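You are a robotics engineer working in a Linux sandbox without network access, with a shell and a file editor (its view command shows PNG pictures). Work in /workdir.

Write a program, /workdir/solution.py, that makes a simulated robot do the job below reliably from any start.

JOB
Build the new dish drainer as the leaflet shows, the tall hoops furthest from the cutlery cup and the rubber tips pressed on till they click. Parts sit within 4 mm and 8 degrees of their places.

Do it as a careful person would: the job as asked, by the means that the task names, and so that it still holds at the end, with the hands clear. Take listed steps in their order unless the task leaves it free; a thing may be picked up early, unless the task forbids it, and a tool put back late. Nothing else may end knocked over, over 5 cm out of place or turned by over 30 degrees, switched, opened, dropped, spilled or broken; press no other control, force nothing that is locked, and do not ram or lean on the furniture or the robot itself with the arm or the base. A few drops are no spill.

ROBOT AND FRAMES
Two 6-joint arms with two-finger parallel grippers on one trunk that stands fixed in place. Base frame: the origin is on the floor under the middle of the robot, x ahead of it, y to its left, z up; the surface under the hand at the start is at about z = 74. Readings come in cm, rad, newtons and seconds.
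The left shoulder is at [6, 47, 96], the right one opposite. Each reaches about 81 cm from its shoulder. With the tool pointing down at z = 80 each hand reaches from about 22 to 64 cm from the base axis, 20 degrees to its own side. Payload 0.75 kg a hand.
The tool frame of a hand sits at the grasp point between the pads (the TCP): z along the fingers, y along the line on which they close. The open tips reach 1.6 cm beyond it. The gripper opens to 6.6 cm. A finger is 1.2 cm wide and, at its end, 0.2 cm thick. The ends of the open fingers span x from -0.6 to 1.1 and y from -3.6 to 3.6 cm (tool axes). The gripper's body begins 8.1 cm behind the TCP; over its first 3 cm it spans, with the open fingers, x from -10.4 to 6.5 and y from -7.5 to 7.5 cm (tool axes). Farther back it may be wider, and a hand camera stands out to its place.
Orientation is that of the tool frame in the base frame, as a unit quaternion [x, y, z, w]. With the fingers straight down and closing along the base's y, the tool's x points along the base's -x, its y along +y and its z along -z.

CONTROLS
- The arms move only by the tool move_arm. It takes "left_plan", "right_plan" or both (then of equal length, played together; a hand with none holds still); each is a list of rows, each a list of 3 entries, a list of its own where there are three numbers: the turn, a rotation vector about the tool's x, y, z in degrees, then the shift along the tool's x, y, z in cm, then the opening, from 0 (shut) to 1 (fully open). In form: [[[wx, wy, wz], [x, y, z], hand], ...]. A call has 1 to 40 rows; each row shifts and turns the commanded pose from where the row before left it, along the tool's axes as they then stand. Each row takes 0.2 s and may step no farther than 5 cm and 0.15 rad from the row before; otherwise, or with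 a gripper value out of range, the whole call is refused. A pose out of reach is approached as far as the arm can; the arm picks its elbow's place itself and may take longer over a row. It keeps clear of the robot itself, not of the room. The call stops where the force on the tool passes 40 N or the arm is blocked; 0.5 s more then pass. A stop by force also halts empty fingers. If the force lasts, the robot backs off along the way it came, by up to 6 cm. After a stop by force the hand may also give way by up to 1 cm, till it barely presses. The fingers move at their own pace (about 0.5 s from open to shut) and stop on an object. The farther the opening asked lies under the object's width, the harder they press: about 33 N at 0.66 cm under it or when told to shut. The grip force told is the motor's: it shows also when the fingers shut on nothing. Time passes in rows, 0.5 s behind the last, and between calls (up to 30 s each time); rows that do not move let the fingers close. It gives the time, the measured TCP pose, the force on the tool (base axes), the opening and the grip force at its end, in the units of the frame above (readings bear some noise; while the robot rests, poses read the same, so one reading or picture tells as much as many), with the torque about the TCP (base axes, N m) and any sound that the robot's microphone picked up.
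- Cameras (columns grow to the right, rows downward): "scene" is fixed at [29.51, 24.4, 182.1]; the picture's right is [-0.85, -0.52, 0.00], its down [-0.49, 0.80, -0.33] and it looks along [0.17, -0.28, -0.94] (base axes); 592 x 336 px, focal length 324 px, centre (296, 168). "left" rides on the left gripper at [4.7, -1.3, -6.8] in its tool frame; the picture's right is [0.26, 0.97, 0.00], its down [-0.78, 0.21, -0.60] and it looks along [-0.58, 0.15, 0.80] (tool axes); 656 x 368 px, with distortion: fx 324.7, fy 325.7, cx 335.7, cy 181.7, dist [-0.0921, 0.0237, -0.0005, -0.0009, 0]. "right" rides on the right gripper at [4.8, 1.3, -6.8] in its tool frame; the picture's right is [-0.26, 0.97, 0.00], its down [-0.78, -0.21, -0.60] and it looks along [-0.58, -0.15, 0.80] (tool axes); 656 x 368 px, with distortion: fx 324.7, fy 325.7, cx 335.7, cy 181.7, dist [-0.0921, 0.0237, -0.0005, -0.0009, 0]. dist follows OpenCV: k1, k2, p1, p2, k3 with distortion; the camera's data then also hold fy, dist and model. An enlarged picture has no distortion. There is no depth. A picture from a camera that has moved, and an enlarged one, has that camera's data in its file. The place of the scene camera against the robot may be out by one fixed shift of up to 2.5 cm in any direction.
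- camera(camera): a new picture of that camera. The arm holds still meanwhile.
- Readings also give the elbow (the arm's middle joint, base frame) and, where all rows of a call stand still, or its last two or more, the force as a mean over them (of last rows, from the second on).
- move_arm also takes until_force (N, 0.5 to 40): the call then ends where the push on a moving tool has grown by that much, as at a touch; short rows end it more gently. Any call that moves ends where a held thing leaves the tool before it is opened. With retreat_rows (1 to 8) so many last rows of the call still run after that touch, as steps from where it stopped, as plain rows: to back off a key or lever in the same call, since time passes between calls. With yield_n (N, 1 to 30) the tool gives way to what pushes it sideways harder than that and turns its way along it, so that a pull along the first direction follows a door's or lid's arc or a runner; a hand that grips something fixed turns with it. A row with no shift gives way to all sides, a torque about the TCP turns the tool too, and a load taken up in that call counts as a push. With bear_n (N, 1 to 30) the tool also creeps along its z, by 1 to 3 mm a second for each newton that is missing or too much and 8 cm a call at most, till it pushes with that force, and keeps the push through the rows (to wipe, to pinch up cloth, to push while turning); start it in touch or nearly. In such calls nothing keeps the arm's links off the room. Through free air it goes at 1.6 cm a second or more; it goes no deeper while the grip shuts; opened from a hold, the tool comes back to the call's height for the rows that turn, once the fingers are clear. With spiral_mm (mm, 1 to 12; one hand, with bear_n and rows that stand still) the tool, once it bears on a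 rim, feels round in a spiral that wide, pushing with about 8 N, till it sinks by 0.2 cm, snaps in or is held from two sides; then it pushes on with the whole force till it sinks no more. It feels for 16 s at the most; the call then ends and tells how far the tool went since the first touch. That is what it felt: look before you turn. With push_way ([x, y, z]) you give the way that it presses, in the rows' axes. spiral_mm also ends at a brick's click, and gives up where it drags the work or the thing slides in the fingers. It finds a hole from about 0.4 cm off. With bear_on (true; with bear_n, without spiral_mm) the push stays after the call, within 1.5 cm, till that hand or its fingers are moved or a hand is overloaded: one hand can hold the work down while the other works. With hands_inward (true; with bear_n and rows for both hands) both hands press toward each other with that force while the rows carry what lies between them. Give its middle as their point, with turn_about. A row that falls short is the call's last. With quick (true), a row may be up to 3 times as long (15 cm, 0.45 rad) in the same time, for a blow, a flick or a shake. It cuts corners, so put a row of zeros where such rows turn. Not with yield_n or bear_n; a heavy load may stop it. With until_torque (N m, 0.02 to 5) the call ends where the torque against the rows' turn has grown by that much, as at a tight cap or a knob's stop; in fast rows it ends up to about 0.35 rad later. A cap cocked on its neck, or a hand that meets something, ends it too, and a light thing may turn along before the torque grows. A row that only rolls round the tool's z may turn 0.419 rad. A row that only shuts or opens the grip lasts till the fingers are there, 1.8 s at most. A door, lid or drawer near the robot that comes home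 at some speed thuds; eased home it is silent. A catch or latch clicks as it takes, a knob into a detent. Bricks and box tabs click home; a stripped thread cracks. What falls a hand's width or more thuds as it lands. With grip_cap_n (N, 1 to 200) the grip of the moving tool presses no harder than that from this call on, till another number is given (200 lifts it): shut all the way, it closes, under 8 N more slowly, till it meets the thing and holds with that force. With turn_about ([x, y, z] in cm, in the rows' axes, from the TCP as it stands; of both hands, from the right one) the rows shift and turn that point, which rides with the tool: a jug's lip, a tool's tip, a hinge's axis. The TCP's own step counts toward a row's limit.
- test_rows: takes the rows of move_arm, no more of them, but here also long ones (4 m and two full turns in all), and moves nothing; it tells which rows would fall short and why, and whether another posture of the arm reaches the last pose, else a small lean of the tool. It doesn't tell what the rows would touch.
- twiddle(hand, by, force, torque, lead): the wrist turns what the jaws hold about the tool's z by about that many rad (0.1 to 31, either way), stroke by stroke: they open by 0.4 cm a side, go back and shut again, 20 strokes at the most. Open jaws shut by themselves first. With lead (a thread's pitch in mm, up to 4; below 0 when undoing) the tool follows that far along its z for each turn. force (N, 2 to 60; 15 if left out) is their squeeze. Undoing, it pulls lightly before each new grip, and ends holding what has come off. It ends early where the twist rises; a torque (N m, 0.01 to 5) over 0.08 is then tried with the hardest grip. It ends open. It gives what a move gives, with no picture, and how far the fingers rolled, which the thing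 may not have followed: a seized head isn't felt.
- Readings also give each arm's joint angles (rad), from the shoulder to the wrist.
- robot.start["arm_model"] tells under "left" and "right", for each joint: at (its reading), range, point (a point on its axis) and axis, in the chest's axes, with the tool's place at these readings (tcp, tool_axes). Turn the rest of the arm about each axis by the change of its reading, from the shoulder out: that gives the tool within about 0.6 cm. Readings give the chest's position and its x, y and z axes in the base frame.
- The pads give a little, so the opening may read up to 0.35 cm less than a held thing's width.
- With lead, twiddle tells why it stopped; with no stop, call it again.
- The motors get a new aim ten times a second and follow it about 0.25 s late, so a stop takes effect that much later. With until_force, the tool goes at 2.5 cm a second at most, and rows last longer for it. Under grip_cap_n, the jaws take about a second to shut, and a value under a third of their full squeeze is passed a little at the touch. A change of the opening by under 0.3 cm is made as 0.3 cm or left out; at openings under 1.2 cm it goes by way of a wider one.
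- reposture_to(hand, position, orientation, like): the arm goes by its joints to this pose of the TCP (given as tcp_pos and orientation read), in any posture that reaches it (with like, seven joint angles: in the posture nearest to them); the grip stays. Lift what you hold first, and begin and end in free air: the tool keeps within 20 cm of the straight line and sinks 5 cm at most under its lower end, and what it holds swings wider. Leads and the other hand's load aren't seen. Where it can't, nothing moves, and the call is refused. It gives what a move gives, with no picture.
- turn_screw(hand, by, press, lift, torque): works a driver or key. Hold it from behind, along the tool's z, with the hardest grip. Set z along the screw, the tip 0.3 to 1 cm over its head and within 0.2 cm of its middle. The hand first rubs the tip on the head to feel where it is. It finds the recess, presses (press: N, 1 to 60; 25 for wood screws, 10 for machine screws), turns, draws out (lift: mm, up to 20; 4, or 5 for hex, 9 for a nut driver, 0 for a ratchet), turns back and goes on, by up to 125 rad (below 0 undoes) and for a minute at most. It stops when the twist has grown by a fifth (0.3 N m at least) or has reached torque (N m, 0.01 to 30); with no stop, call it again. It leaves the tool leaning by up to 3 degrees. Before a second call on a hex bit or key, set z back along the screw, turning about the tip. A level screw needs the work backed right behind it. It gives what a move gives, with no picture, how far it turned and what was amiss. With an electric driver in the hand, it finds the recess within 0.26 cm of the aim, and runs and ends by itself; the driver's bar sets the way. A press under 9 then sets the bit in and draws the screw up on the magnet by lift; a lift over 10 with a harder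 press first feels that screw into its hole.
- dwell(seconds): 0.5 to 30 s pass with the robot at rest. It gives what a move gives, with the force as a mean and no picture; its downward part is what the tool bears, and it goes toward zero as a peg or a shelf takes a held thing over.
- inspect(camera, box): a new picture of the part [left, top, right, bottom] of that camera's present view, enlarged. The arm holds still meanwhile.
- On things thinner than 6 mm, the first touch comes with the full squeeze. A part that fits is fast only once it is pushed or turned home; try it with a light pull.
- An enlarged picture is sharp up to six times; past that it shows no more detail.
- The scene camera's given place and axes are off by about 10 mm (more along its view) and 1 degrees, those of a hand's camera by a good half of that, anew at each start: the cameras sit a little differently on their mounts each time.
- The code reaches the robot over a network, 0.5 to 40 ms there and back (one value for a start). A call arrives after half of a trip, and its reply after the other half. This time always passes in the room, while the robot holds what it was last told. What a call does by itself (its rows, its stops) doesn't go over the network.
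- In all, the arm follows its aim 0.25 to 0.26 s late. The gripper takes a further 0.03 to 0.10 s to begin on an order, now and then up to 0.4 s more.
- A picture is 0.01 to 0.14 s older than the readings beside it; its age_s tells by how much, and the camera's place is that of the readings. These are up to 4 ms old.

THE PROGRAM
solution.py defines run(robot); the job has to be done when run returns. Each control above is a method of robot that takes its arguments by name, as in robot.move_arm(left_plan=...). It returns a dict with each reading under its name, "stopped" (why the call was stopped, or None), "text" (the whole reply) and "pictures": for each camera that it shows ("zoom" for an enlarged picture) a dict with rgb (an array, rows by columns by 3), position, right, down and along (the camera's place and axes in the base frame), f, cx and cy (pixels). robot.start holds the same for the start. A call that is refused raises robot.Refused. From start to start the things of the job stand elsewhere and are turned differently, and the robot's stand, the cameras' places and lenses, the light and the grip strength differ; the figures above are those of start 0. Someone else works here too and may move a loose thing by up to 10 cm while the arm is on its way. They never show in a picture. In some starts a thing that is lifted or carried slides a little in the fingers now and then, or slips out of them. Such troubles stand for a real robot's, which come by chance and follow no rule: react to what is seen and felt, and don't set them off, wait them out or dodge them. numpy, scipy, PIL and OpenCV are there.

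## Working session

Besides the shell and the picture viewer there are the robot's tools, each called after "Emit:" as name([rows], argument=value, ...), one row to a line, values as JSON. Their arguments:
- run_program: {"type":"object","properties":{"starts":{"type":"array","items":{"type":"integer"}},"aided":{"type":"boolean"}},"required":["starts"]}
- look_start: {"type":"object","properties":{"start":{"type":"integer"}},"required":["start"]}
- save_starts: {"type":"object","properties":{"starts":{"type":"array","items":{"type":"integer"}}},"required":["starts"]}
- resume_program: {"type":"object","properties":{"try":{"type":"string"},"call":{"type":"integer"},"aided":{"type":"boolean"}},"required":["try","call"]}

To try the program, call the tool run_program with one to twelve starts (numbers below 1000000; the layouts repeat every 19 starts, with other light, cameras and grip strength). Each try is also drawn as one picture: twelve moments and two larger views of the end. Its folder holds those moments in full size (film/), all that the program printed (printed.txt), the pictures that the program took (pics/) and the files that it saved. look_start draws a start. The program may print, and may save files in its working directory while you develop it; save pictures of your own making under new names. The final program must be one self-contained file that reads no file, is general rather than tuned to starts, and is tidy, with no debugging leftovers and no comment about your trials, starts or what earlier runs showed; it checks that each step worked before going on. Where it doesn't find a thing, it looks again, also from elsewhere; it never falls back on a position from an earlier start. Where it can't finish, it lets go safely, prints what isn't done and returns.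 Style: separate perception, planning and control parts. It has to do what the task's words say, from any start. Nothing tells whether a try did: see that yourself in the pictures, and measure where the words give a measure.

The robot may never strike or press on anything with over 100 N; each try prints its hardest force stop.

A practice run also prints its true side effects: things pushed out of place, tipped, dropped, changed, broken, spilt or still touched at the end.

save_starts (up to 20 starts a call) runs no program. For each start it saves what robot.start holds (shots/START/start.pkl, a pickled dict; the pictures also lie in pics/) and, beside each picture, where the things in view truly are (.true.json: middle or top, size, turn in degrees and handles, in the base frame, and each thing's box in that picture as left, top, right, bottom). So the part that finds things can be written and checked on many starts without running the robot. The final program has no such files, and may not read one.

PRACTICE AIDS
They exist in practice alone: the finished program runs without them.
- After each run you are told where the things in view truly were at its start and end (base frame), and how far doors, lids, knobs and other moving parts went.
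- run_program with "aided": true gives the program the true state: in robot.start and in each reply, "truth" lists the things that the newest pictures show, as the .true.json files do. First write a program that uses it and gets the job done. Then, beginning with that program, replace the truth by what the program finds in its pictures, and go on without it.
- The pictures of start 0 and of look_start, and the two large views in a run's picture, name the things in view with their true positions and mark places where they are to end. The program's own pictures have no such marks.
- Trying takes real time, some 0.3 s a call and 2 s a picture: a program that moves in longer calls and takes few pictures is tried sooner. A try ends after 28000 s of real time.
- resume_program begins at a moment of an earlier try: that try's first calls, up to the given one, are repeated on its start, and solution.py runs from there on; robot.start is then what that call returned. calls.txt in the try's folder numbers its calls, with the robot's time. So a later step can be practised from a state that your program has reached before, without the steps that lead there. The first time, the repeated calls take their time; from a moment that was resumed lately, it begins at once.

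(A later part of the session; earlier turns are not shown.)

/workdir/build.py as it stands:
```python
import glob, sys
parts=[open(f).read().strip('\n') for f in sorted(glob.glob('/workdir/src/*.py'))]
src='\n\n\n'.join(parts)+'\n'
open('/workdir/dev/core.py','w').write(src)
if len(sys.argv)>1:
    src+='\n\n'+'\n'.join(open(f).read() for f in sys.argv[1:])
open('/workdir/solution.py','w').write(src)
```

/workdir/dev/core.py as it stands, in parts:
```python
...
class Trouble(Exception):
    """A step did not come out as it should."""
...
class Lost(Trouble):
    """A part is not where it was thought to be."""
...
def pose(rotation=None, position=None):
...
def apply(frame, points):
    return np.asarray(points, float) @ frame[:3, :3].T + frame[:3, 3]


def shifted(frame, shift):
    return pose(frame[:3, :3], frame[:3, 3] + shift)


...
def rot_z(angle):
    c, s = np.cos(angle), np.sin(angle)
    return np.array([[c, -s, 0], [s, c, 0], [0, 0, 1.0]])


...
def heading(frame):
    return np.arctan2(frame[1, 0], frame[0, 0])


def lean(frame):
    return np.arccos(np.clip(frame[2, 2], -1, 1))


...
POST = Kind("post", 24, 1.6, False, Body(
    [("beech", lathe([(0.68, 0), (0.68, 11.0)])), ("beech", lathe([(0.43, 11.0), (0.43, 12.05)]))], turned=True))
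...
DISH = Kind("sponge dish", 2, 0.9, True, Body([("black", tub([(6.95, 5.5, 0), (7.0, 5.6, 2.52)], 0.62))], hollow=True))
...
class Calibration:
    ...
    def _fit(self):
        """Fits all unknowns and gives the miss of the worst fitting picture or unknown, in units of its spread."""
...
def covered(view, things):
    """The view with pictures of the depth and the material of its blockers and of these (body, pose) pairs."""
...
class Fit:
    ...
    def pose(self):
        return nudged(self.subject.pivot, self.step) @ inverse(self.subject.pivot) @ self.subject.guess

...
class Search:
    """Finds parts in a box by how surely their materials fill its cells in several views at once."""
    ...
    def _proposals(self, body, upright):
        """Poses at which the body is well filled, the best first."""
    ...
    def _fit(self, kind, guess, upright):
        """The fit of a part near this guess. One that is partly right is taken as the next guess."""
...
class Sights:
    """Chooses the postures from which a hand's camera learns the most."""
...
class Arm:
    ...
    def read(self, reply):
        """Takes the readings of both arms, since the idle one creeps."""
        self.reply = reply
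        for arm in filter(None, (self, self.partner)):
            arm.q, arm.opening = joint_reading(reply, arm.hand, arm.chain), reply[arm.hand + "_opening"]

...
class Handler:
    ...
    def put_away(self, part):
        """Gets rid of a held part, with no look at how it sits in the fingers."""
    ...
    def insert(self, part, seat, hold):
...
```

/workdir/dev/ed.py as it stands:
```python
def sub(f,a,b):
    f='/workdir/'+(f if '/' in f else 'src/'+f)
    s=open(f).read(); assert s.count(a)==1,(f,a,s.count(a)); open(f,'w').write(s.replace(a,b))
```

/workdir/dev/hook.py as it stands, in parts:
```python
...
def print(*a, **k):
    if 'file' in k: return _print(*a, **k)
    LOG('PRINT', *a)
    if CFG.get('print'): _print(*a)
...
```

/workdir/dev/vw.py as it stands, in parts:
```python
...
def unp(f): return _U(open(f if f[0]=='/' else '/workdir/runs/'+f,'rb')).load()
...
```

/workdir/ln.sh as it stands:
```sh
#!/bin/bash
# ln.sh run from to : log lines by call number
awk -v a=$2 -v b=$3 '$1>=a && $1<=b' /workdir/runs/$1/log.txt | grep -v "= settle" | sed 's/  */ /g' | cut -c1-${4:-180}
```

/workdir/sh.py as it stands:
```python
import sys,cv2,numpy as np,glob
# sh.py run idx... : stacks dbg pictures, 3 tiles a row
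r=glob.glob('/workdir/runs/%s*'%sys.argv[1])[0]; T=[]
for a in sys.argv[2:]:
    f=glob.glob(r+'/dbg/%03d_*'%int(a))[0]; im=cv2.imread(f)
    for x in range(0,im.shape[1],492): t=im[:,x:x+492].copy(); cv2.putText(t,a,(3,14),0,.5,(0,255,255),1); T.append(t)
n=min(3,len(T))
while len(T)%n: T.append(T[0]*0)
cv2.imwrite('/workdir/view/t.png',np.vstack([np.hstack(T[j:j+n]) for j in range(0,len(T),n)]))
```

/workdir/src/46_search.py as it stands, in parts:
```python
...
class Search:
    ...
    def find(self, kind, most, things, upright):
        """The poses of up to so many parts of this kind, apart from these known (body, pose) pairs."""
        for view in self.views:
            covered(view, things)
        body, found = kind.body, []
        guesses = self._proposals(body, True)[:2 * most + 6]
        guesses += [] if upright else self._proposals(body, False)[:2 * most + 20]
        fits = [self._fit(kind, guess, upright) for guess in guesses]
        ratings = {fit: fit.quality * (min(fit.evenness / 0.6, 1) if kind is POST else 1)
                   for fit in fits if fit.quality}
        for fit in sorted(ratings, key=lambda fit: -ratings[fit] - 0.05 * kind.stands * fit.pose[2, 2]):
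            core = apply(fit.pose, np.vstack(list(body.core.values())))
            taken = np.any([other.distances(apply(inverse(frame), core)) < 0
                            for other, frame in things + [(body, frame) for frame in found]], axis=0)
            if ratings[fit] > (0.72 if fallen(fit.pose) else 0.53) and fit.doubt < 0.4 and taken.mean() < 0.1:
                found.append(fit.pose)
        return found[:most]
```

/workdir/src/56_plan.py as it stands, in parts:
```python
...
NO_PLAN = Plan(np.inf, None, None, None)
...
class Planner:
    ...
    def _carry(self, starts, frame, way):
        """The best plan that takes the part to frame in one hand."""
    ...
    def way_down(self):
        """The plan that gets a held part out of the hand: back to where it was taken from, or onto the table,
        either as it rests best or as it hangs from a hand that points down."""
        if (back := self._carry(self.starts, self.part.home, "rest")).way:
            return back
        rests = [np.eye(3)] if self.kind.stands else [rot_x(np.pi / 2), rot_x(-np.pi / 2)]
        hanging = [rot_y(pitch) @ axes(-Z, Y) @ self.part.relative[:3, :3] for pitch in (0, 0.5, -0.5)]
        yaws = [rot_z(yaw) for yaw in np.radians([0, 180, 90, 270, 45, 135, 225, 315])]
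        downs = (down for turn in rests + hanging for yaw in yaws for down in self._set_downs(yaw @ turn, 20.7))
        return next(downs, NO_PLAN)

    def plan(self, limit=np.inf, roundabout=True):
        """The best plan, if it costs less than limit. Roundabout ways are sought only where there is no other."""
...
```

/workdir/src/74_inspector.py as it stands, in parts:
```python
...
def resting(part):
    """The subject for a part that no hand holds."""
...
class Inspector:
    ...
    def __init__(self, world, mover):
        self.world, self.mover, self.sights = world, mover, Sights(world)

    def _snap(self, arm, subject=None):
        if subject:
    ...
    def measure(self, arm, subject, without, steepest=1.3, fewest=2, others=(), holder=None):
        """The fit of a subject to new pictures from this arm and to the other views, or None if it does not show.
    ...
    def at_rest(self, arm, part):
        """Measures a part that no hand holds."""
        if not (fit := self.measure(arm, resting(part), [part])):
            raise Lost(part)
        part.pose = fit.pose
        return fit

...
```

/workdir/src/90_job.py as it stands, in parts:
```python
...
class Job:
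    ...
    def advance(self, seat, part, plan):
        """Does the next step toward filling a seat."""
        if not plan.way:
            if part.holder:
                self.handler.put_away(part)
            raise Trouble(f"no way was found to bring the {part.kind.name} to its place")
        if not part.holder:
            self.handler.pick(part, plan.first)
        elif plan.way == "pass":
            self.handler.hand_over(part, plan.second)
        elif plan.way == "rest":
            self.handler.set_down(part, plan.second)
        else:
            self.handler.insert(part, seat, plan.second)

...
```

```bash
cd /workdir; python3 lg.py 050 -q | cut -c1-190 | grep -v '^\s*$' | head -120
```

```text
## 050_start154
6 low hoop: pickL inseL
    @399 !! move_arm stopped in row 14 (left hand): the held thing left the tool; the commanded pose is now the measured one heard: thud | stopped in row 14 (left hand): the held thing left 
    @399 PRINT Looking again, as the left arm was stopped: stopped in row 14 (left hand): the held thing left the tool; the commanded pose is now the measured one.
    reco find surv
    @417 find low hoop 1 of 1 [39.50 6.46 76.47 h4 l56.4] 033_find 033_find
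    pickR handL inseL
    @464 PRINT Looking again, as the low hoop has slid in the fingers.
    reco inseL 0.02 0.09/0.7
8 low hoop: pickL inseL 0.06 b4 b7
    @621 PRINT Looking again, as the low hoop did not go in.
    reco inseL 0.04 0.08/0.5
check: 0.13/1.0 0.25/2.1 0.21/3.5 0.07/0.3 0.24/3.5 0.24/3.4 0.07/0.6 0.13/3.5 0.07/0.7 0.06/0.4 0.15/0.3 0.14/0.3 0.05/0.3 0.16/0.9 0.20/0.4 0.05/1.1 0.15/1.9 0.11/0.2 0.07/0.6
    @1287 PRINT The drainer is built.
1289 2311  END real 1378 cpu 149 mb 381
## 050_start155
6 low hoop: pickL inseL
    @427 PRINT Looking again, as the low hoop has slid in the fingers.
    reco handR inseR 0.07 0.11/0.3
10 post: pickR
    @653 PRINT Looking again, as the fingers did not get round the post.
    reco pickR inseR 0.11 0.04/0.2
12 post: pickR inseR 0.06 b4 b7
    @808 PRINT Looking again, as the post did not go in.
    reco inseR 0.07 0.10/0.2
check: 0.09/0.4 0.12/2.2 0.28/3.2 0.02/0.1 0.26/3.5 0.03/0.3 0.05/0.3 0.20/3.1 0.08/0.5 0.20/3.3 0.08/0.5 0.10/1.0 0.09/0.3 0.09/0.7 0.18/0.7 0.11/1.1 0.26/2.3 0.15/0.6 0.17/1.2
    @1141 PRINT The drainer is built.
1143 2162  END real 1296 cpu 123 mb 381
## 050_start156
check: 0.08/0.3 0.18/0.9 0.29/3.1 0.01/0.1 0.27/3.2 0.27/3.3 0.06/0.6 0.17/2.8 0.01/1.0 0.13/0.2 0.05/0.2 0.14/0.4 0.05/0.9 0.08/0.8 0.09/0.6 0.19/0.8 0.23/0.7 0.19/0.9 0.17/0.8
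    @1139 PRINT The drainer is built.
1141 2024  END real 1221 cpu 125 mb 380
## 050_start157
check: 0.21/3.2 0.18/2.2 0.30/3.6 0.07/0.5 0.31/3.5 0.05/0.2 0.07/0.1 0.05/0.1 0.06/0.4 0.06/1.0 0.09/0.2 0.11/0.3 0.08/0.4 0.04/0.9 0.10/0.9 0.14/0.6 0.14/0.3 0.10/0.4 0.10/0.5
    @1054 PRINT The drainer is built.
1056 1937  END real 1186 cpu 123 mb 381
## 050_start158
13 tip: pickR set_R pickL (glance q0.00 071) (q0.00 072)
    @854 PRINT Looking again, as the tip is not where it was.
    reco find surv
    @872 find tip 2 of 3 [38.41 -24.03 74.33 h-81 l0.1] [38.38 -29.52 74.30 h-8 l0.2] 074_find 074_find
    @884 find tip 1 of 1 [32.82 6.74 73.95 h26 l0.3] 075_find 075_find
    @888 PRINT WAY tip [38.41 -24.03 74.33 h-81 l0.1] -> [38.41 -24.01 74.31 h-0 l0.2] 1.14 1.14 1.14 077_way
    @891 PRINT WAY tip [38.38 -29.52 74.30 h-8 l0.2] -> [38.37 -29.49 74.37 h-8 l0.6] 1.14 1.13 1.14 079_way
    @895 PRINT WAY tip [32.82 6.74 73.95 h26 l0.3] -> [32.78 6.76 73.88 h26 l0.3] 1.14 1.14 1.14 081_way
    pickL inseL 0.07 b6 CLICK b10 0.09/0.2 0.14/1.3
16 sponge dish: drawR b3 pickR (glance q0.40 099) (q0.43 100) inseR
    @1135 PRINT Looking again, as the sponge dish has slid in the fingers.
    reco put_
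    @1137 PRINT Looking again, as no place was found to lay the sponge dish down.
    reco put_
    @1138 PRINT Looking again, as no place was found to lay the sponge dish down.
    reco put_
    @1139 PRINT Looking again, as no place was found to lay the sponge dish down.
    reco put_
    @1140 PRINT Looking again, as no place was found to lay the sponge dish down.
    reco put_
    @1141 PRINT Looking again, as no place was found to lay the sponge dish down.
    reco put_
    @1142 PRINT Looking again, as no place was found to lay the sponge dish down.
    reco put_
    @1143 PRINT Looking again, as no place was found to lay the sponge dish down.
    reco put_
    @1144 PRINT Looking again, as no place was found to lay the sponge dish down.
    reco put_
    @1145 PRINT Looking again, as no place was found to lay the sponge dish down.
    reco put_
    @1146 PRINT Looking again, as no place was found to lay the sponge dish down.
    reco put_
    @1147 PRINT Looking again, as no place was found to lay the sponge dish down.
    reco put_
    @1148 PRINT Looking again, as no place was found to lay the sponge dish down.
    reco put_
    @1149 PRINT Looking again, as no place was found to lay the sponge dish down.
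    reco put_
    @1150 PRINT Looking again, as no place was found to lay the sponge dish down.
    reco put_
    @1151 PRINT Looking again, as no place was found to lay the sponge dish down.
    reco put_
    @1152 PRINT Looking again, as no place was found to lay the sponge dish down.
    reco put_
    @1153 PRINT Looking again, as no place was found to lay the sponge dish down.
    reco
    @1154 PRINT Gave up: the sponge dish would not go in. Not put in: sponge dish (1), cup (1), divider (1)
    put_
1156 2221  END real 1320 cpu 145 mb 372
## 050_start160
6 low hoop: pickL handR
    @405 PRINT Looking again, as the low hoop has slid in the fingers.
    reco handR inseR 0.05 0.10/2.3
check: 0.17/0.1 0.04/0.1 0.27/3.2 0.03/0.8 0.26/3.3 0.26/3.1 0.13/3.5 0.13/3.7 0.04/0.7 0.04/0.4 0.06/0.8 0.04/0.9 0.01/0.6 0.07/0.6 0.06/1.1 0.05/1.6 0.25/2.2 0.10/0.3 0.09/0.8
    @1109 PRINT The drainer is built.
1111 2080  END real 1219 cpu 123 mb 381
## 050_start162
6 low hoop: pickL inseL
    @385 !! move_arm stopped in row 5 (left hand): the held thing left the tool; the commanded pose is now the measured one stopped in row 5 (left hand): the held thing left the tool; the co
    @385 PRINT Looking again, as the left arm was stopped: stopped in row 5 (left hand): the held thing left the tool; the commanded pose is now the measured one.
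    reco find surv
    @403 find low hoop 1 of 1 [35.85 19.38 76.27 h167 l101.9] 034_find 034_find
    pickL handR inseR 0.09 0.07/0.2
17 cup: pickR (glance q0.51 088) (q0.13 089)
    @1011 PRINT Looking again, as the cup is not where it was.
    reco find surv pickR inseR 0.05 0.15/0.3
check: 0.13/3.4 0.07/1.0 0.25/3.4 0.24/3.5 0.05/0.2 0.08/0.4 0.09/0.2 0.09/0.4 0.10/0.6 0.08/0.9 0.08/0.4 0.06/0.4 0.06/0.4 0.15/0.3 0.21/0.3 0.05/0.1 0.29/0.4 0.13/0.5 0.07/0.8
    @1156 PRINT The drainer is built.
1158 2245  END real 1320 cpu 149 mb 381
## 050_start172
18 divider: pickR inseR 0.05 b4 b7
    @1194 PRINT Looking again, as the divider did not go in.
    reco 0.17/0.3 inseR 0.10 (q0.44 102) 0.17/0.3 0.21/1.0
check: 0.20/2.9 0.19/1.8 0.24/3.7 0.07/0.3 0.05/0.2 0.04/0.2 0.03/0.1 0.07/0.3 0.10/0.3 0.13/0.4 0.05/0.2 0.10/0.1 0.04/0.1 0.10/1.5 0.09/0.9 0.10/0.7 0.19/0.7 0.05/0.3 0.05/0.2
    @1275 PRINT The drainer is built.
1277 2382  END real 1391 cpu 143 mb 381
```

```bash
cd /workdir; ./ln.sh 050_start158 1085 1138 230; python3 sh.py 050_start158 99 100 102 103
```

```text
1087 2089 = measure right 0.80 1 -> fit q0.61 n258 v3 d0.038 step [ 0. -0. 0.] [-0. -0. 0.] 097_measure
1097 2100 = measure right 0.80 3 -> fit q0.64 n455 v5 d0.030 step [-0. 0. 0.] [-0. -0. 0.] 098_measure
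1097 2100 = deck right -> 1.49 
1097 2100 = choose seat sponge dish -> sponge dish[47.05 -38.87 74.30 h-91 l0.3] plan 2.5 r(3.3,0.2,2.5 p14 l0 c0.0) insert r(3.3,0.2,2.5 p14 l0 c1.3) 
1097 2100 > pick sponge dish[47.05 -38.87 74.30 h-91 l0.3] r(3.3,0.2,2.5 p14 l0 c0.0)
1101 2106 = glance sponge dish[47.05 -38.87 74.30 h89 l0.3] -> False fit q0.40 n30 v1 d0.191 step [-0. 0. -0.1] [0.02 0.18 0. ] 099_glance
1110 2126 = measure right -> fit q0.43 n272 v4 d0.067 step [-0.1 0. -0. ] [ 0.01 -0. -0. ] 100_measure
1110 2126 = at_rest sponge dish[47.53 -38.64 73.98 h89 l10.1] -> 
1120 2140 gripped right 0.17
1121 2141 = choose seat sponge dish -> sponge dish[47.49 -38.69 76.27 h89 l10.1] plan 2.5 r(3.3,0.1,2.5 p15 l0 c0.0) insert r(3.3,0.1,2.5 p15 l0 c1.3) 
1121 2141 > insert sponge dish[47.49 -38.69 76.27 h89 l10.1] seat sponge dish r(3.3,0.1,2.5 p15 l0 c1.3)
1125 2157 = measure left 0.80 1 -> fit q0.82 n55 v1 d0.068 step [ 0. -0. 0.1] [ 0.06 -0. 0. ] 101_measure
1125 2157 = deck left -> 0.08 
1135 2177 = measure left -> fit q0.70 n126 v2 d0.105 step [ -2.6 -10.1 0.2] [ 0.06 0.06 -0.53] 102_measure
1135 2177 = in_hand sponge dish[59.03 -12.59 80.97 h-180 l10.5] -> 
1135 2177 X insert the sponge dish has slid in the fingers 
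1135 2177 PRINT Looking again, as the sponge dish has slid in the fingers.
1135 2177 > recover sponge dish[59.03 -12.59 80.97 h-180 l10.5] False
1137 2180 = choose seat sponge dish -> sponge dish[59.09 -12.47 83.90 h-180 l10.3] noplan 
1137 2180 > put_away sponge dish[59.09 -12.47 83.90 h-180 l10.3]
1137 2180 X put_away no place was found to lay the sponge dish down 
1137 2180 PRINT Looking again, as no place was found to lay the sponge dish down.
1137 2180 > recover sponge dish[59.09 -12.47 83.90 h-180 l10.3] False
1138 2182 = choose seat sponge dish -> sponge dish[59.11 -12.46 83.99 h-180 l10.4] noplan 
1138 2182 > put_away sponge dish[59.11 -12.46 83.99 h-180 l10.4]
1138 2182 X put_away no place was found to lay the sponge dish down 
1138 2182 PRINT Looking again, as no place was found to lay the sponge dish down.
1138 2182 > recover sponge dish[59.11 -12.46 83.99 h-180 l10.4] FalseTraceback (most recent call last):
  File "/workdir/sh.py", line 5, in <module>
    f=glob.glob(r+'/dbg/%03d_*'%int(a))[0]; im=cv2.imread(f)
      ~~~~~~~~~~~~~~~~~~~~~~~~~~~~~~~~~^^^
IndexError: list index out of range
```

View /workdir/view/t.png

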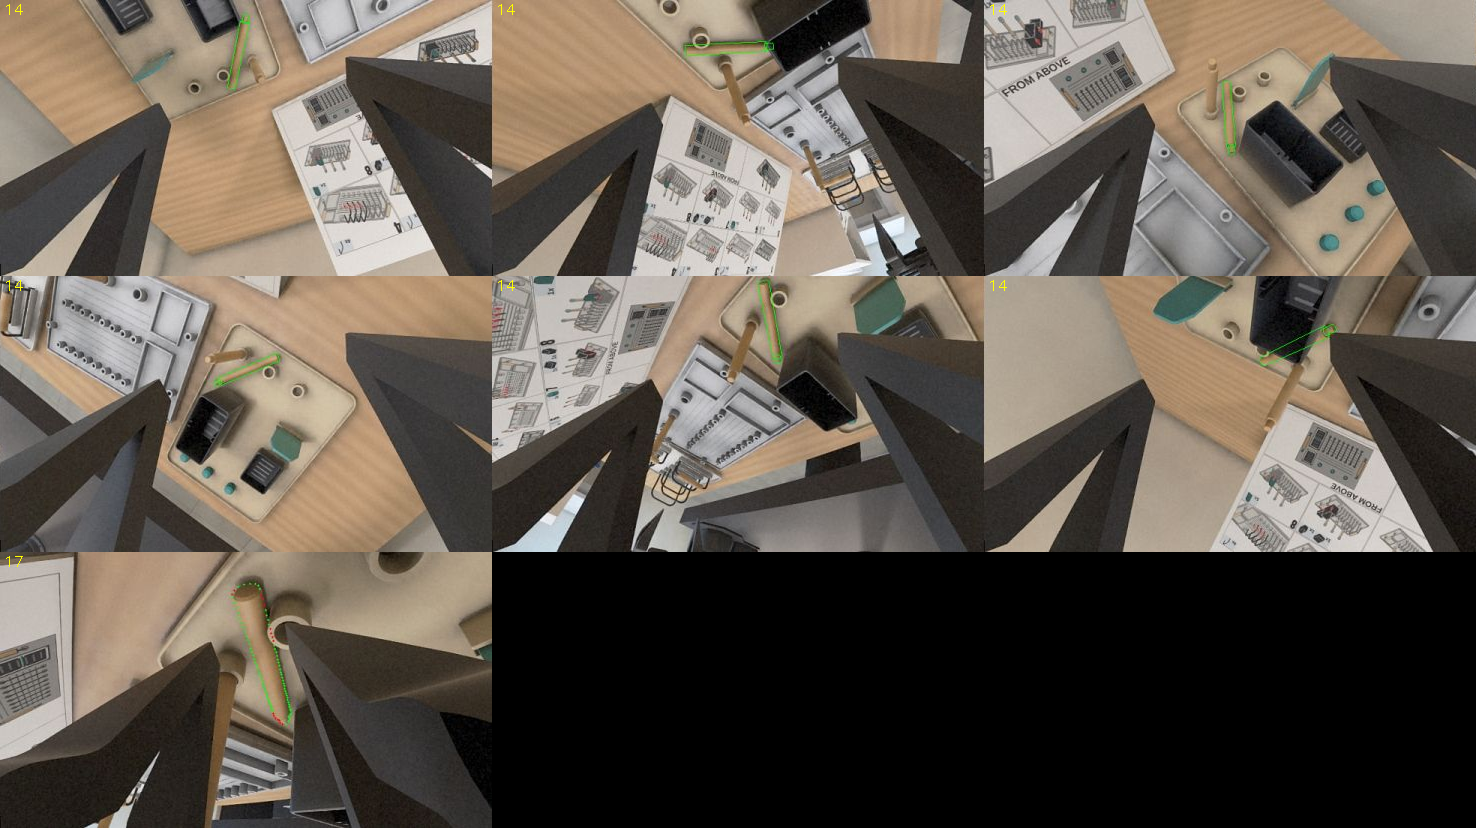

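```bash
cd /workdir; grep -n "sponge" runs/050_start158/log.txt | head -8 | cut -c1-200; python3 sh.py 050_start158 74 99 100 102; ls runs/050_start158 runs/050_start158/state | tr '\n' ' '
```

```text
12: 102  206   find sponge dish 1 of 1 [46.34 -38.10 74.33 h180 l0.1] 
348: 872 1672     find sponge dish 1 of 1 [47.05 -38.87 74.30 h-91 l0.3] 
445:1061 2049  ==== seat 16 sponge dish real 1237
446:1061 2049  = choose seat sponge dish -> sponge dish[47.05 -38.87 74.30 h-91 l0.3] plan 3.7 r(3.3,-1.2,2.4 p29 l0 c0.6) insert r(3.3,-1.2,2.4 p29 l0 c1.8) 
456:1097 2100  = choose seat sponge dish -> sponge dish[47.05 -38.87 74.30 h-91 l0.3] plan 2.5 r(3.3,0.2,2.5 p14 l0 c0.0) insert r(3.3,0.2,2.5 p14 l0 c1.3) 
457:1097 2100  > pick sponge dish[47.05 -38.87 74.30 h-91 l0.3] r(3.3,0.2,2.5 p14 l0 c0.0)
458:1101 2106   = glance sponge dish[47.05 -38.87 74.30 h89 l0.3] -> False fit q0.40 n30 v1 d0.191 step [-0.   0.  -0.1] [0.02 0.18 0.  ] 099_glance
460:1110 2126   = at_rest sponge dish[47.53 -38.64 73.98 h89 l10.1] ->  
runs/050_start158: calls.txt dbg film film.png fit_071.pkl fit_072.pkl fit_099.pkl fit_100.pkl log.txt moves.pkl pics printed.txt search_074.pkl search_075.pkl solution.py state way_077.pkl way_079.pkl way_081.pkl  runs/050_start158/state: 00_102.pkl 01_151.pkl 02_222.pkl 03_275.pkl 04_341.pkl 05_392.pkl 06_435.pkl 07_483.pkl 08_537.pkl 09_594.pkl 10_644.pkl 11_703.pkl 12_764.pkl 13_810.pkl 14_938.pkl 15_1016.pkl 16_1061.pkl 
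```

View /workdir/view/t.png

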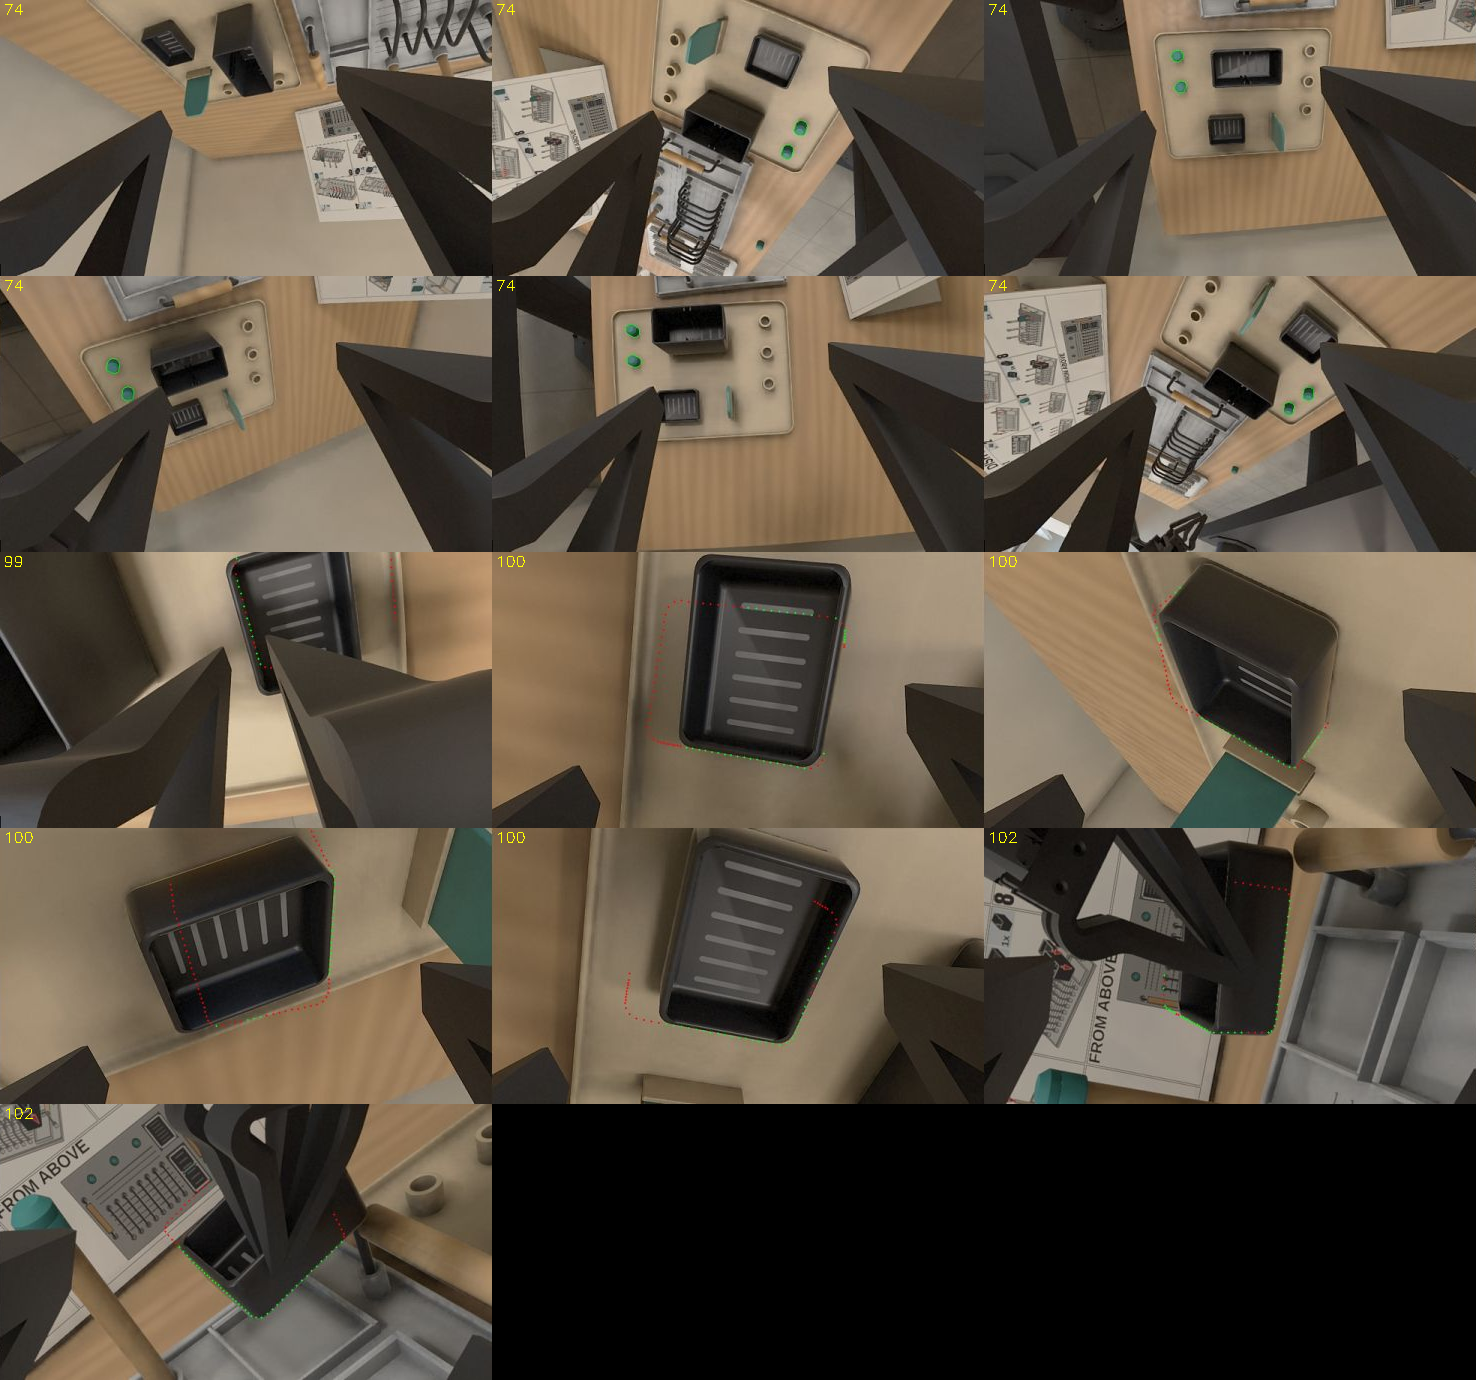

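```bash
cd /workdir; python3 build.py; cat > dev/sd.py <<'EOF'
from vw import *
def pz(T): return '[%.2f %.2f %.2f h%.0f l%.0f]'%(*T[:3,3],np.degrees(heading(T)),np.degrees(lean(T)))
views,low,name,things=unp('050_start158/search_074.pkl')
high=low+np.array([40,34,14.])
s=Search(views,low,high,low[2])
things=[(b,f) for b,f in things if abs(b.high[2]-2.52)>.01]
for v in views: covered(v,things)
for g in s._proposals(DISH.body,True)[:8]:
    f=s._fit(DISH,g,True); f2=s._fit(DISH,g@pose(rot_z(np.pi/2)),True)
    print(pz(g),pz(f.pose),'%.2f %.2f'%(f.quality,f.doubt),pz(f2.pose),'%.2f'%f2.quality)
EOF
cd dev; python3 sd.py; cd ..; grep -h -B1 "at_rest" runs/04[2-9]*/log.txt runs/050*/log.txt | python3 -c "
import sys,re,collections
q=None; D=collections.defaultdict(list)
for l in sys.stdin:
    m=re.search(r'measure.*fit q([\d.]+)',l)
    if m: q=float(m.group(1)); continue
    m=re.search(r'= at_rest ([a-z ]+)\[',l)
    if m and q is not None: D[m.group(1)].append(q)
    q=None
for k,v in D.items(): v.sort(); print(k,len(v),v[:12],v[len(v)//2])
"
```

```text
[47.04 -38.21 74.36 h-88 l0] [47.04 -38.88 74.31 h-91 l0] 0.57 0.08 [46.38 -38.11 74.25 h0 l1] 0.94
[45.54 -38.57 74.36 h-75 l0] [45.73 -38.93 74.35 h-89 l1] 0.46 0.08 [46.37 -38.09 74.25 h0 l0] 0.94
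[46.46 -40.14 74.36 h43 l0] [46.96 -39.46 74.30 h48 l0] 0.28 0.12 [45.76 -39.41 74.30 h132 l0] 0.33
[47.30 -41.99 74.36 h96 l0] [47.06 -41.64 74.32 h91 l0] 0.20 0.21 [46.59 -41.74 74.32 h-173 l0] 0.18
[59.94 -18.78 74.36 h19 l0] [59.93 -18.70 74.37 h23 l0] 0.11 0.19 [60.02 -18.21 74.38 h111 l0] 0.08
[61.57 -18.12 74.36 h-142 l0] [61.94 -18.50 74.35 h-139 l0] 0.14 0.22 [61.44 -17.88 74.37 h-53 l0] 0.11
[58.31 -18.78 74.36 h19 l0] [57.73 -18.36 74.36 h19 l0] 0.15 0.27 [58.33 -18.71 74.36 h107 l0] 0.08
[55.79 -18.26 74.36 h9 l0] [55.96 -17.81 74.47 h-1 l0] 0.27 0.17 [55.51 -18.15 74.36 h96 l0] 0.07
handle 77 [0.67, 0.73, 0.75, 0.77, 0.79, 0.79, 0.8, 0.83, 0.83, 0.85, 0.85, 0.86] 1.03
tall hoop 136 [0.78, 0.79, 0.83, 0.84, 0.86, 0.86, 0.87, 0.89, 0.9, 0.91, 0.91, 0.91] 0.97
low hoop 139 [0.7, 0.75, 0.79, 0.87, 0.87, 0.87, 0.91, 0.91, 0.91, 0.92, 0.92, 0.92] 0.97
post 338 [0.56, 0.61, 0.61, 0.62, 0.62, 0.62, 0.63, 0.63, 0.63, 0.64, 0.65, 0.65] 1.62
tip 203 [0.5, 0.54, 0.56, 0.56, 0.56, 0.57, 0.58, 0.6, 0.62, 0.64, 0.65, 0.67] 1.14
sponge dish 36 [0.43, 0.53, 0.65, 0.7, 0.76, 0.77, 0.78, 0.79, 0.83, 0.84, 0.84, 0.86] 0.9
cup 66 [0.65, 0.74, 0.75, 0.76, 0.76, 0.77, 0.78, 0.8, 0.8, 0.81, 0.81, 0.81] 0.88
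divider 65 [0.77, 0.86, 0.88, 0.9, 0.9, 0.91, 0.91, 0.92, 0.93, 0.93, 0.94, 0.94] 1.03
```

```bash
cd /workdir; for f in runs/04[2-9]*/log.txt runs/050*/log.txt; do grep -B1 -A1 "at_rest" $f | python3 -c "
import sys,re
L=sys.stdin.read().split('\n')
for i,l in enumerate(L):
    m=re.search(r'measure.*fit q([\d.]+)',l)
    if m and float(m.group(1))<0.6 and 'at_rest' in L[i+1]: print('$f'[5:17],l.split('fit')[1][:22],l[-12:],L[i+1].split('at_rest')[1][:50],L[i+2][10:70] if i+2<len(L) else '')
"; done
```

```text
042_start115  q0.00 n90 v2 d0.283 s  057_measure  the tip is not where it was   X pick the tip is not where it was 
042_start118  q0.00 n96 v2 d0.285 s  069_measure  the tip is not where it was   X pick the tip is not where it was 
044_start142  q0.53 n199 v4 d0.067   107_measure  sponge dish[60.77 -25.01 75.40 h-177 l0.4] ->    SEATED sponge dish [-0.01 -0.15 -0.  ] lean 0.4 turn -0.0
044_start144  q0.00 n83 v2 d0.288 s  076_measure  the tip is not where it was   X pick the tip is not where it was 
044_start145  q0.00 n79 v2 d0.286 s  078_measure  the tip is not where it was   X pick the tip is not where it was 
045_start130  q0.00 n106 v2 d0.288   021_measure  the tip is not where it was   X pick the tip is not where it was 
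048_start122  q0.56 n379 v4 d0.062   010_measure  post[64.77 0.64 74.88 h20 l90.3] ->       PRINT WAY post [64.62 0.41 74.90 h20 l90.4] -> [68.87 -1
048_start133  q0.50 n221 v4 d0.060   037_measure  tip[43.24 -27.46 74.66 h111 l57.3] ->    = choose seat tip -> tip[43.24 -27.46 74.66 h111 l57.3] pla
048_start133  q0.57 n218 v4 d0.051   039_measure  tip[43.12 -27.44 74.61 h50 l51.7] ->    = choose seat tip -> tip[43.12 -27.44 74.61 h50 l51.7] plan
048_start133  q0.56 n216 v4 d0.054   041_measure  tip[43.02 -27.47 74.39 h72 l45.0] ->    = choose seat tip -> tip[43.02 -27.47 74.39 h72 l45.0] plan
048_start133  q0.56 n222 v4 d0.057   043_measure  tip[43.03 -27.47 74.47 h92 l44.6] ->     = settle 0.10 -> 0.06 
048_start133  q0.54 n226 v4 d0.052   044_measure  tip[43.05 -27.58 74.43 h89 l39.3] ->    = choose seat tip -> tip[43.05 -27.58 74.43 h89 l39.3] plan
048_start133  q0.56 n221 v4 d0.054   053_measure  tip[43.11 -27.85 74.18 h51 l31.5] ->     = settle 0.10 -> 0.07 
048_start133  q0.58 n220 v4 d0.061   056_measure  tip[43.15 -27.84 74.18 h51 l31.8] ->    = choose seat tip -> tip[43.15 -27.84 74.18 h51 l31.8] plan
049_start153  q0.00 n105 v2 d0.286   074_measure  the tip is not where it was   X pick the tip is not where it was 
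050_start158  q0.00 n102 v2 d0.288   072_measure  the tip is not where it was   X pick the tip is not where it was 
050_start158  q0.43 n272 v4 d0.067   100_measure  sponge dish[47.53 -38.64 73.98 h89 l10.1] ->     = settle 0.10 -> 0.04 
050_start162  q0.13 n294 v2 d0.202   089_measure  the cup is not where it was   X pick the cup is not where it was 
```

```bash
cd /workdir; cat > /tmp/e3.py <<'EOF'
import sys; sys.path.insert(0,'/workdir/dev')
from ed import sub
S=lambda f,a,b: sub('src/'+f,a,b)
S('46_search.py','''        fits = [self._fit(kind, guess, upright) for guess in guesses]
''','''        # The dish is so nearly square that it fills much the same cells when turned by a quarter.
        guesses += [guess @ pose(rot_z(np.pi / 2)) for guess in guesses if kind is DISH]
        fits = [self._fit(kind, guess, upright) for guess in guesses]
''')
S('74_inspector.py','''        self.world, self.mover, self.sights = world, mover, Sights(world)
''','''        self.world, self.mover, self.sights = world, mover, Sights(world)
        self.losses = collections.Counter()
''')
S('74_inspector.py','''        """Measures a part that no hand holds."""
        if not (fit := self.measure(arm, resting(part), [part])):
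            raise Lost(part)
''','''        """Measures a part that no hand holds. A loose one has to show well, since it may have been shifted along
        some of its edges; that is asked less strictly once searches have brought nothing better."""
        least = 0 if part.placed or part.kind is POST else 0.62 - 0.06 * self.losses[part.kind]
        fit = self.measure(arm, resting(part), [part])
        if not fit or fit.quality < least:
            self.losses[part.kind] += bool(fit)
            raise Lost(part)
''')
S('56_plan.py','''        """The plan that gets a held part out of the hand: back to where it was taken from, or onto the table,
        either as it rests best or as it hangs from a hand that points down."""
        if (back := self._carry(self.starts, self.part.home, "rest")).way:
            return back
''','''        """The plan that gets a held part out of the hand: back to where it was taken from, or onto the table,
        either as it rests best or as it hangs from a hand that points down, or else back however it sits by now."""
        part = self.part
        if (back := self._carry(self.starts, part.home, "rest")).way:
            return back
''')
S('56_plan.py','''@ self.part.relative[:3, :3] for pitch in (0, 0.5, -0.5)]''','''@ part.relative[:3, :3] for pitch in (0, 0.5, -0.5)]''')
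S('56_plan.py','''        return next(downs, NO_PLAN)
''','''        askew = part.home @ part.grasp.frame @ part.relative
        sunk = apply(part.home, part.body.corners)[:, 2].min() - apply(askew, part.body.corners)[:, 2].min()
        return next(downs, None) or self._carry(self.starts, shifted(askew, max(sunk, 0) * Z), "rest")
''')
S('90_job.py','''        if not plan.way:
            if part.holder:
                self.handler.put_away(part)
            raise Trouble(f"no way was found to bring the {part.kind.name} to its place")
''','''        if part.holder and (not plan.way or part.mishaps % 7 == 6):
            self.handler.put_away(part)
            raise Trouble(f"the {part.kind.name} has to be taken up anew")
        if not plan.way:
            raise Trouble(f"no way was found to bring the {part.kind.name} to its place")
''')
EOF
python3 /tmp/e3.py; python3 build.py; cat dev/s_drop.py | head -70 | cut -c1-200; sed -n 163,215p dev/hook.py | cut -c1-200
```

```text
_N = int(os.getcwd().split('start')[-1]); _R = np.random.default_rng(_N + CFG.get('seed', 0))
_pl = Arm._play
def _pl2(s, rows):
    d = _L.get('drop')
    if d and d[0] is s and s.gripped:
        if d[1] < len(rows):
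            k = d[1]; _L['drop'] = None
            if k: _pl(s, rows[:k])
            LOG('DROP at', s.tool[:3, 3].round(1))
            z = [0, 0, 0]; wide = min((s.gripped + 1.0) / 6.6, 1)
            s.robot.move_arm(**{s.hand + '_plan': [[z, z, wide]] * 4})
            s.robot.move_arm(**{s.hand + '_plan': [[z, z, 0.0]] * 2})
            s.read(s.robot.dwell(seconds=0.5)); s.way[:], s.aim, s.in_step = 0, s.q, False
            raise Trouble('injected drop')
        d[1] -= len(rows)
    _pl(s, rows)
Arm._play = _pl2
_gr = Handler._grip
def _gr2(s, arm, part, grasp):
    _gr(s, arm, part, grasp)
    if not part.holder and _L.get('seat') in _L['todo']:
        _L['todo'].remove(_L['seat']); _L['drop'] = [arm, int(_R.integers(4, 26))]
Handler._grip = _gr2
def _script(job):
    w = job.world; job.park(); job.inspector.calibrate(); job.attempt(lambda: job.survey(np.zeros(3) if CFG.get('hint') else None))
    for k in range(CFG.get('decktests', 0)):
        true = w.deck; a = _R.uniform(0, 6.3); d = _R.uniform(3, 10); t = _R.uniform(-.35, .35)
        w.deck = shifted(true, d * np.array([np.cos(a), np.sin(a), 0])) @ pose(rot_z(t))
        try: job.inspector.deck(w.arms[HANDS[k % 2]]); LOG('DECKTEST %.1f %.0f' % (d, np.degrees(t)), '-> %.2f %.2f' % (gap(true, w.deck)[0], np.degrees(gap(true, w.deck)[1])))
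        except Trouble as e: LOG('DECKTEST %.1f %.0f FAILED' % (d, np.degrees(t)), e)
        w.deck = true; job.park()
    real, _L['todo'] = CFG['cases'][_N]; _L['todo'] = list(_L['todo'])
    job.seats = job.seats[:max(real) + 1]
    for k, seat in enumerate(job.seats):
        if k not in real:
            p = Part(w, seat.kind, w.seat_pose(seat)); w.parts.append(p); p.pass_to(None, seat=seat); seat.part = p
    extra = collections.Counter(p.kind for p in w.parts) 
    Job.missing = lambda s: extra - collections.Counter(p.kind for p in w.parts)
    try: job.build(); print('built')
    except Trouble as e: print('gave up', e)
    job.leave()
CFG['script'] = _script
        if isinstance(o, Body):
            for k, v in globals().items():
                if isinstance(v, Kind) and v.body is o: return k + '.body'
        if isinstance(o, type) and o.__name__ in globals() and globals()[o.__name__] is o and o.__module__ == __name__: return o.__name__
class _U(pickle.Unpickler):
    def persistent_load(s, k): return _L['robot'] if k == 'robot' else eval(k)
class pickle_:
    loads = staticmethod(pickle.loads)
    @staticmethod
    def dump(o, f): _P(f).dump(o); f.close()
_pk = pickle; pickle = pickle_
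_ch = Job.choose
def _ch2(s, seat):
    k = s.seats.index(seat)
    if k >= CFG.get('stop', 99): raise _Stop()
    if k != _L.get('seat'):
        _L['seat'] = k
        if k == 0 and 'calobj' in _L:
            LOG('cal', ''.join(map(str, _L['cal'])), 'table %.2f' % s.world.table, _pz(s.world.deck), *[np.degrees(a.chain.error[:6]).round(1) for a in s.world.arms.values()])
        os.makedirs('state', exist_ok=True); pickle.dump(s, open('state/%02d_%d.pkl' % (k, _L['calls']), 'wb'))
        LOG('==== seat', k, seat.kind.name, 'real %.0f' % (time.time() - _L['t0']))
    return _ch(s, seat)
Job.choose = _ch2
_fo = Arm.follow
def _fo2(s, path, *a, **k):
    q0, t0, a0 = s.q, s.trim.copy(), s.aim
    try: _fo(s, path, *a, **k)
    except Trouble:
        LOG('FOLLOW FAILED', s.hand, 'from', q0, 'aim', a0, 'path', np.array(path)[[0, -1]].round(2).tolist(), len(path), 'at', s.q); raise
    _L.setdefault('moves', []).append((s.hand, len(path), k.get('learn', 0), q0, path[-1], s.aim, s.q, s.way.copy(), t0, s.chain.load(s.q), s.chain.jacobian(s.q)))
Arm.follow = _fo2
_print = print
def print(*a, **k):
    if 'file' in k: return _print(*a, **k)
    LOG('PRINT', *a)
    if CFG.get('print'): _print(*a)
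_run = run
def run(robot):
    robot = _L['robot'] = _Robot(robot)
    try:
        if CFG.get('states'): CFG['state'] = CFG['states'][int(os.getcwd().split('start')[-1])]
        if CFG.get('state'):
            job = _U(open(CFG['state'], 'rb')).load(); _L['calls'] = int(CFG['state'].split('_')[-1][:-4])
            for p in job.world.parts: p.home = getattr(p, 'home', p.pose)
            for h, a in job.world.arms.items(): a.partner = job.world.arms[OTHER[h]]
            if 'script' in CFG: CFG['script'](job)
            else: job.complete(); job.leave()
        elif 'script' in CFG: CFG['script'](Job(robot))
        else: _run(robot)
    except _Stop: pass
    except Exception:
        LOG(traceback.format_exc()); _print(traceback.format_exc()[-300:])
    pickle.dump(_L.get('moves'), open('moves.pkl', 'wb'))
```

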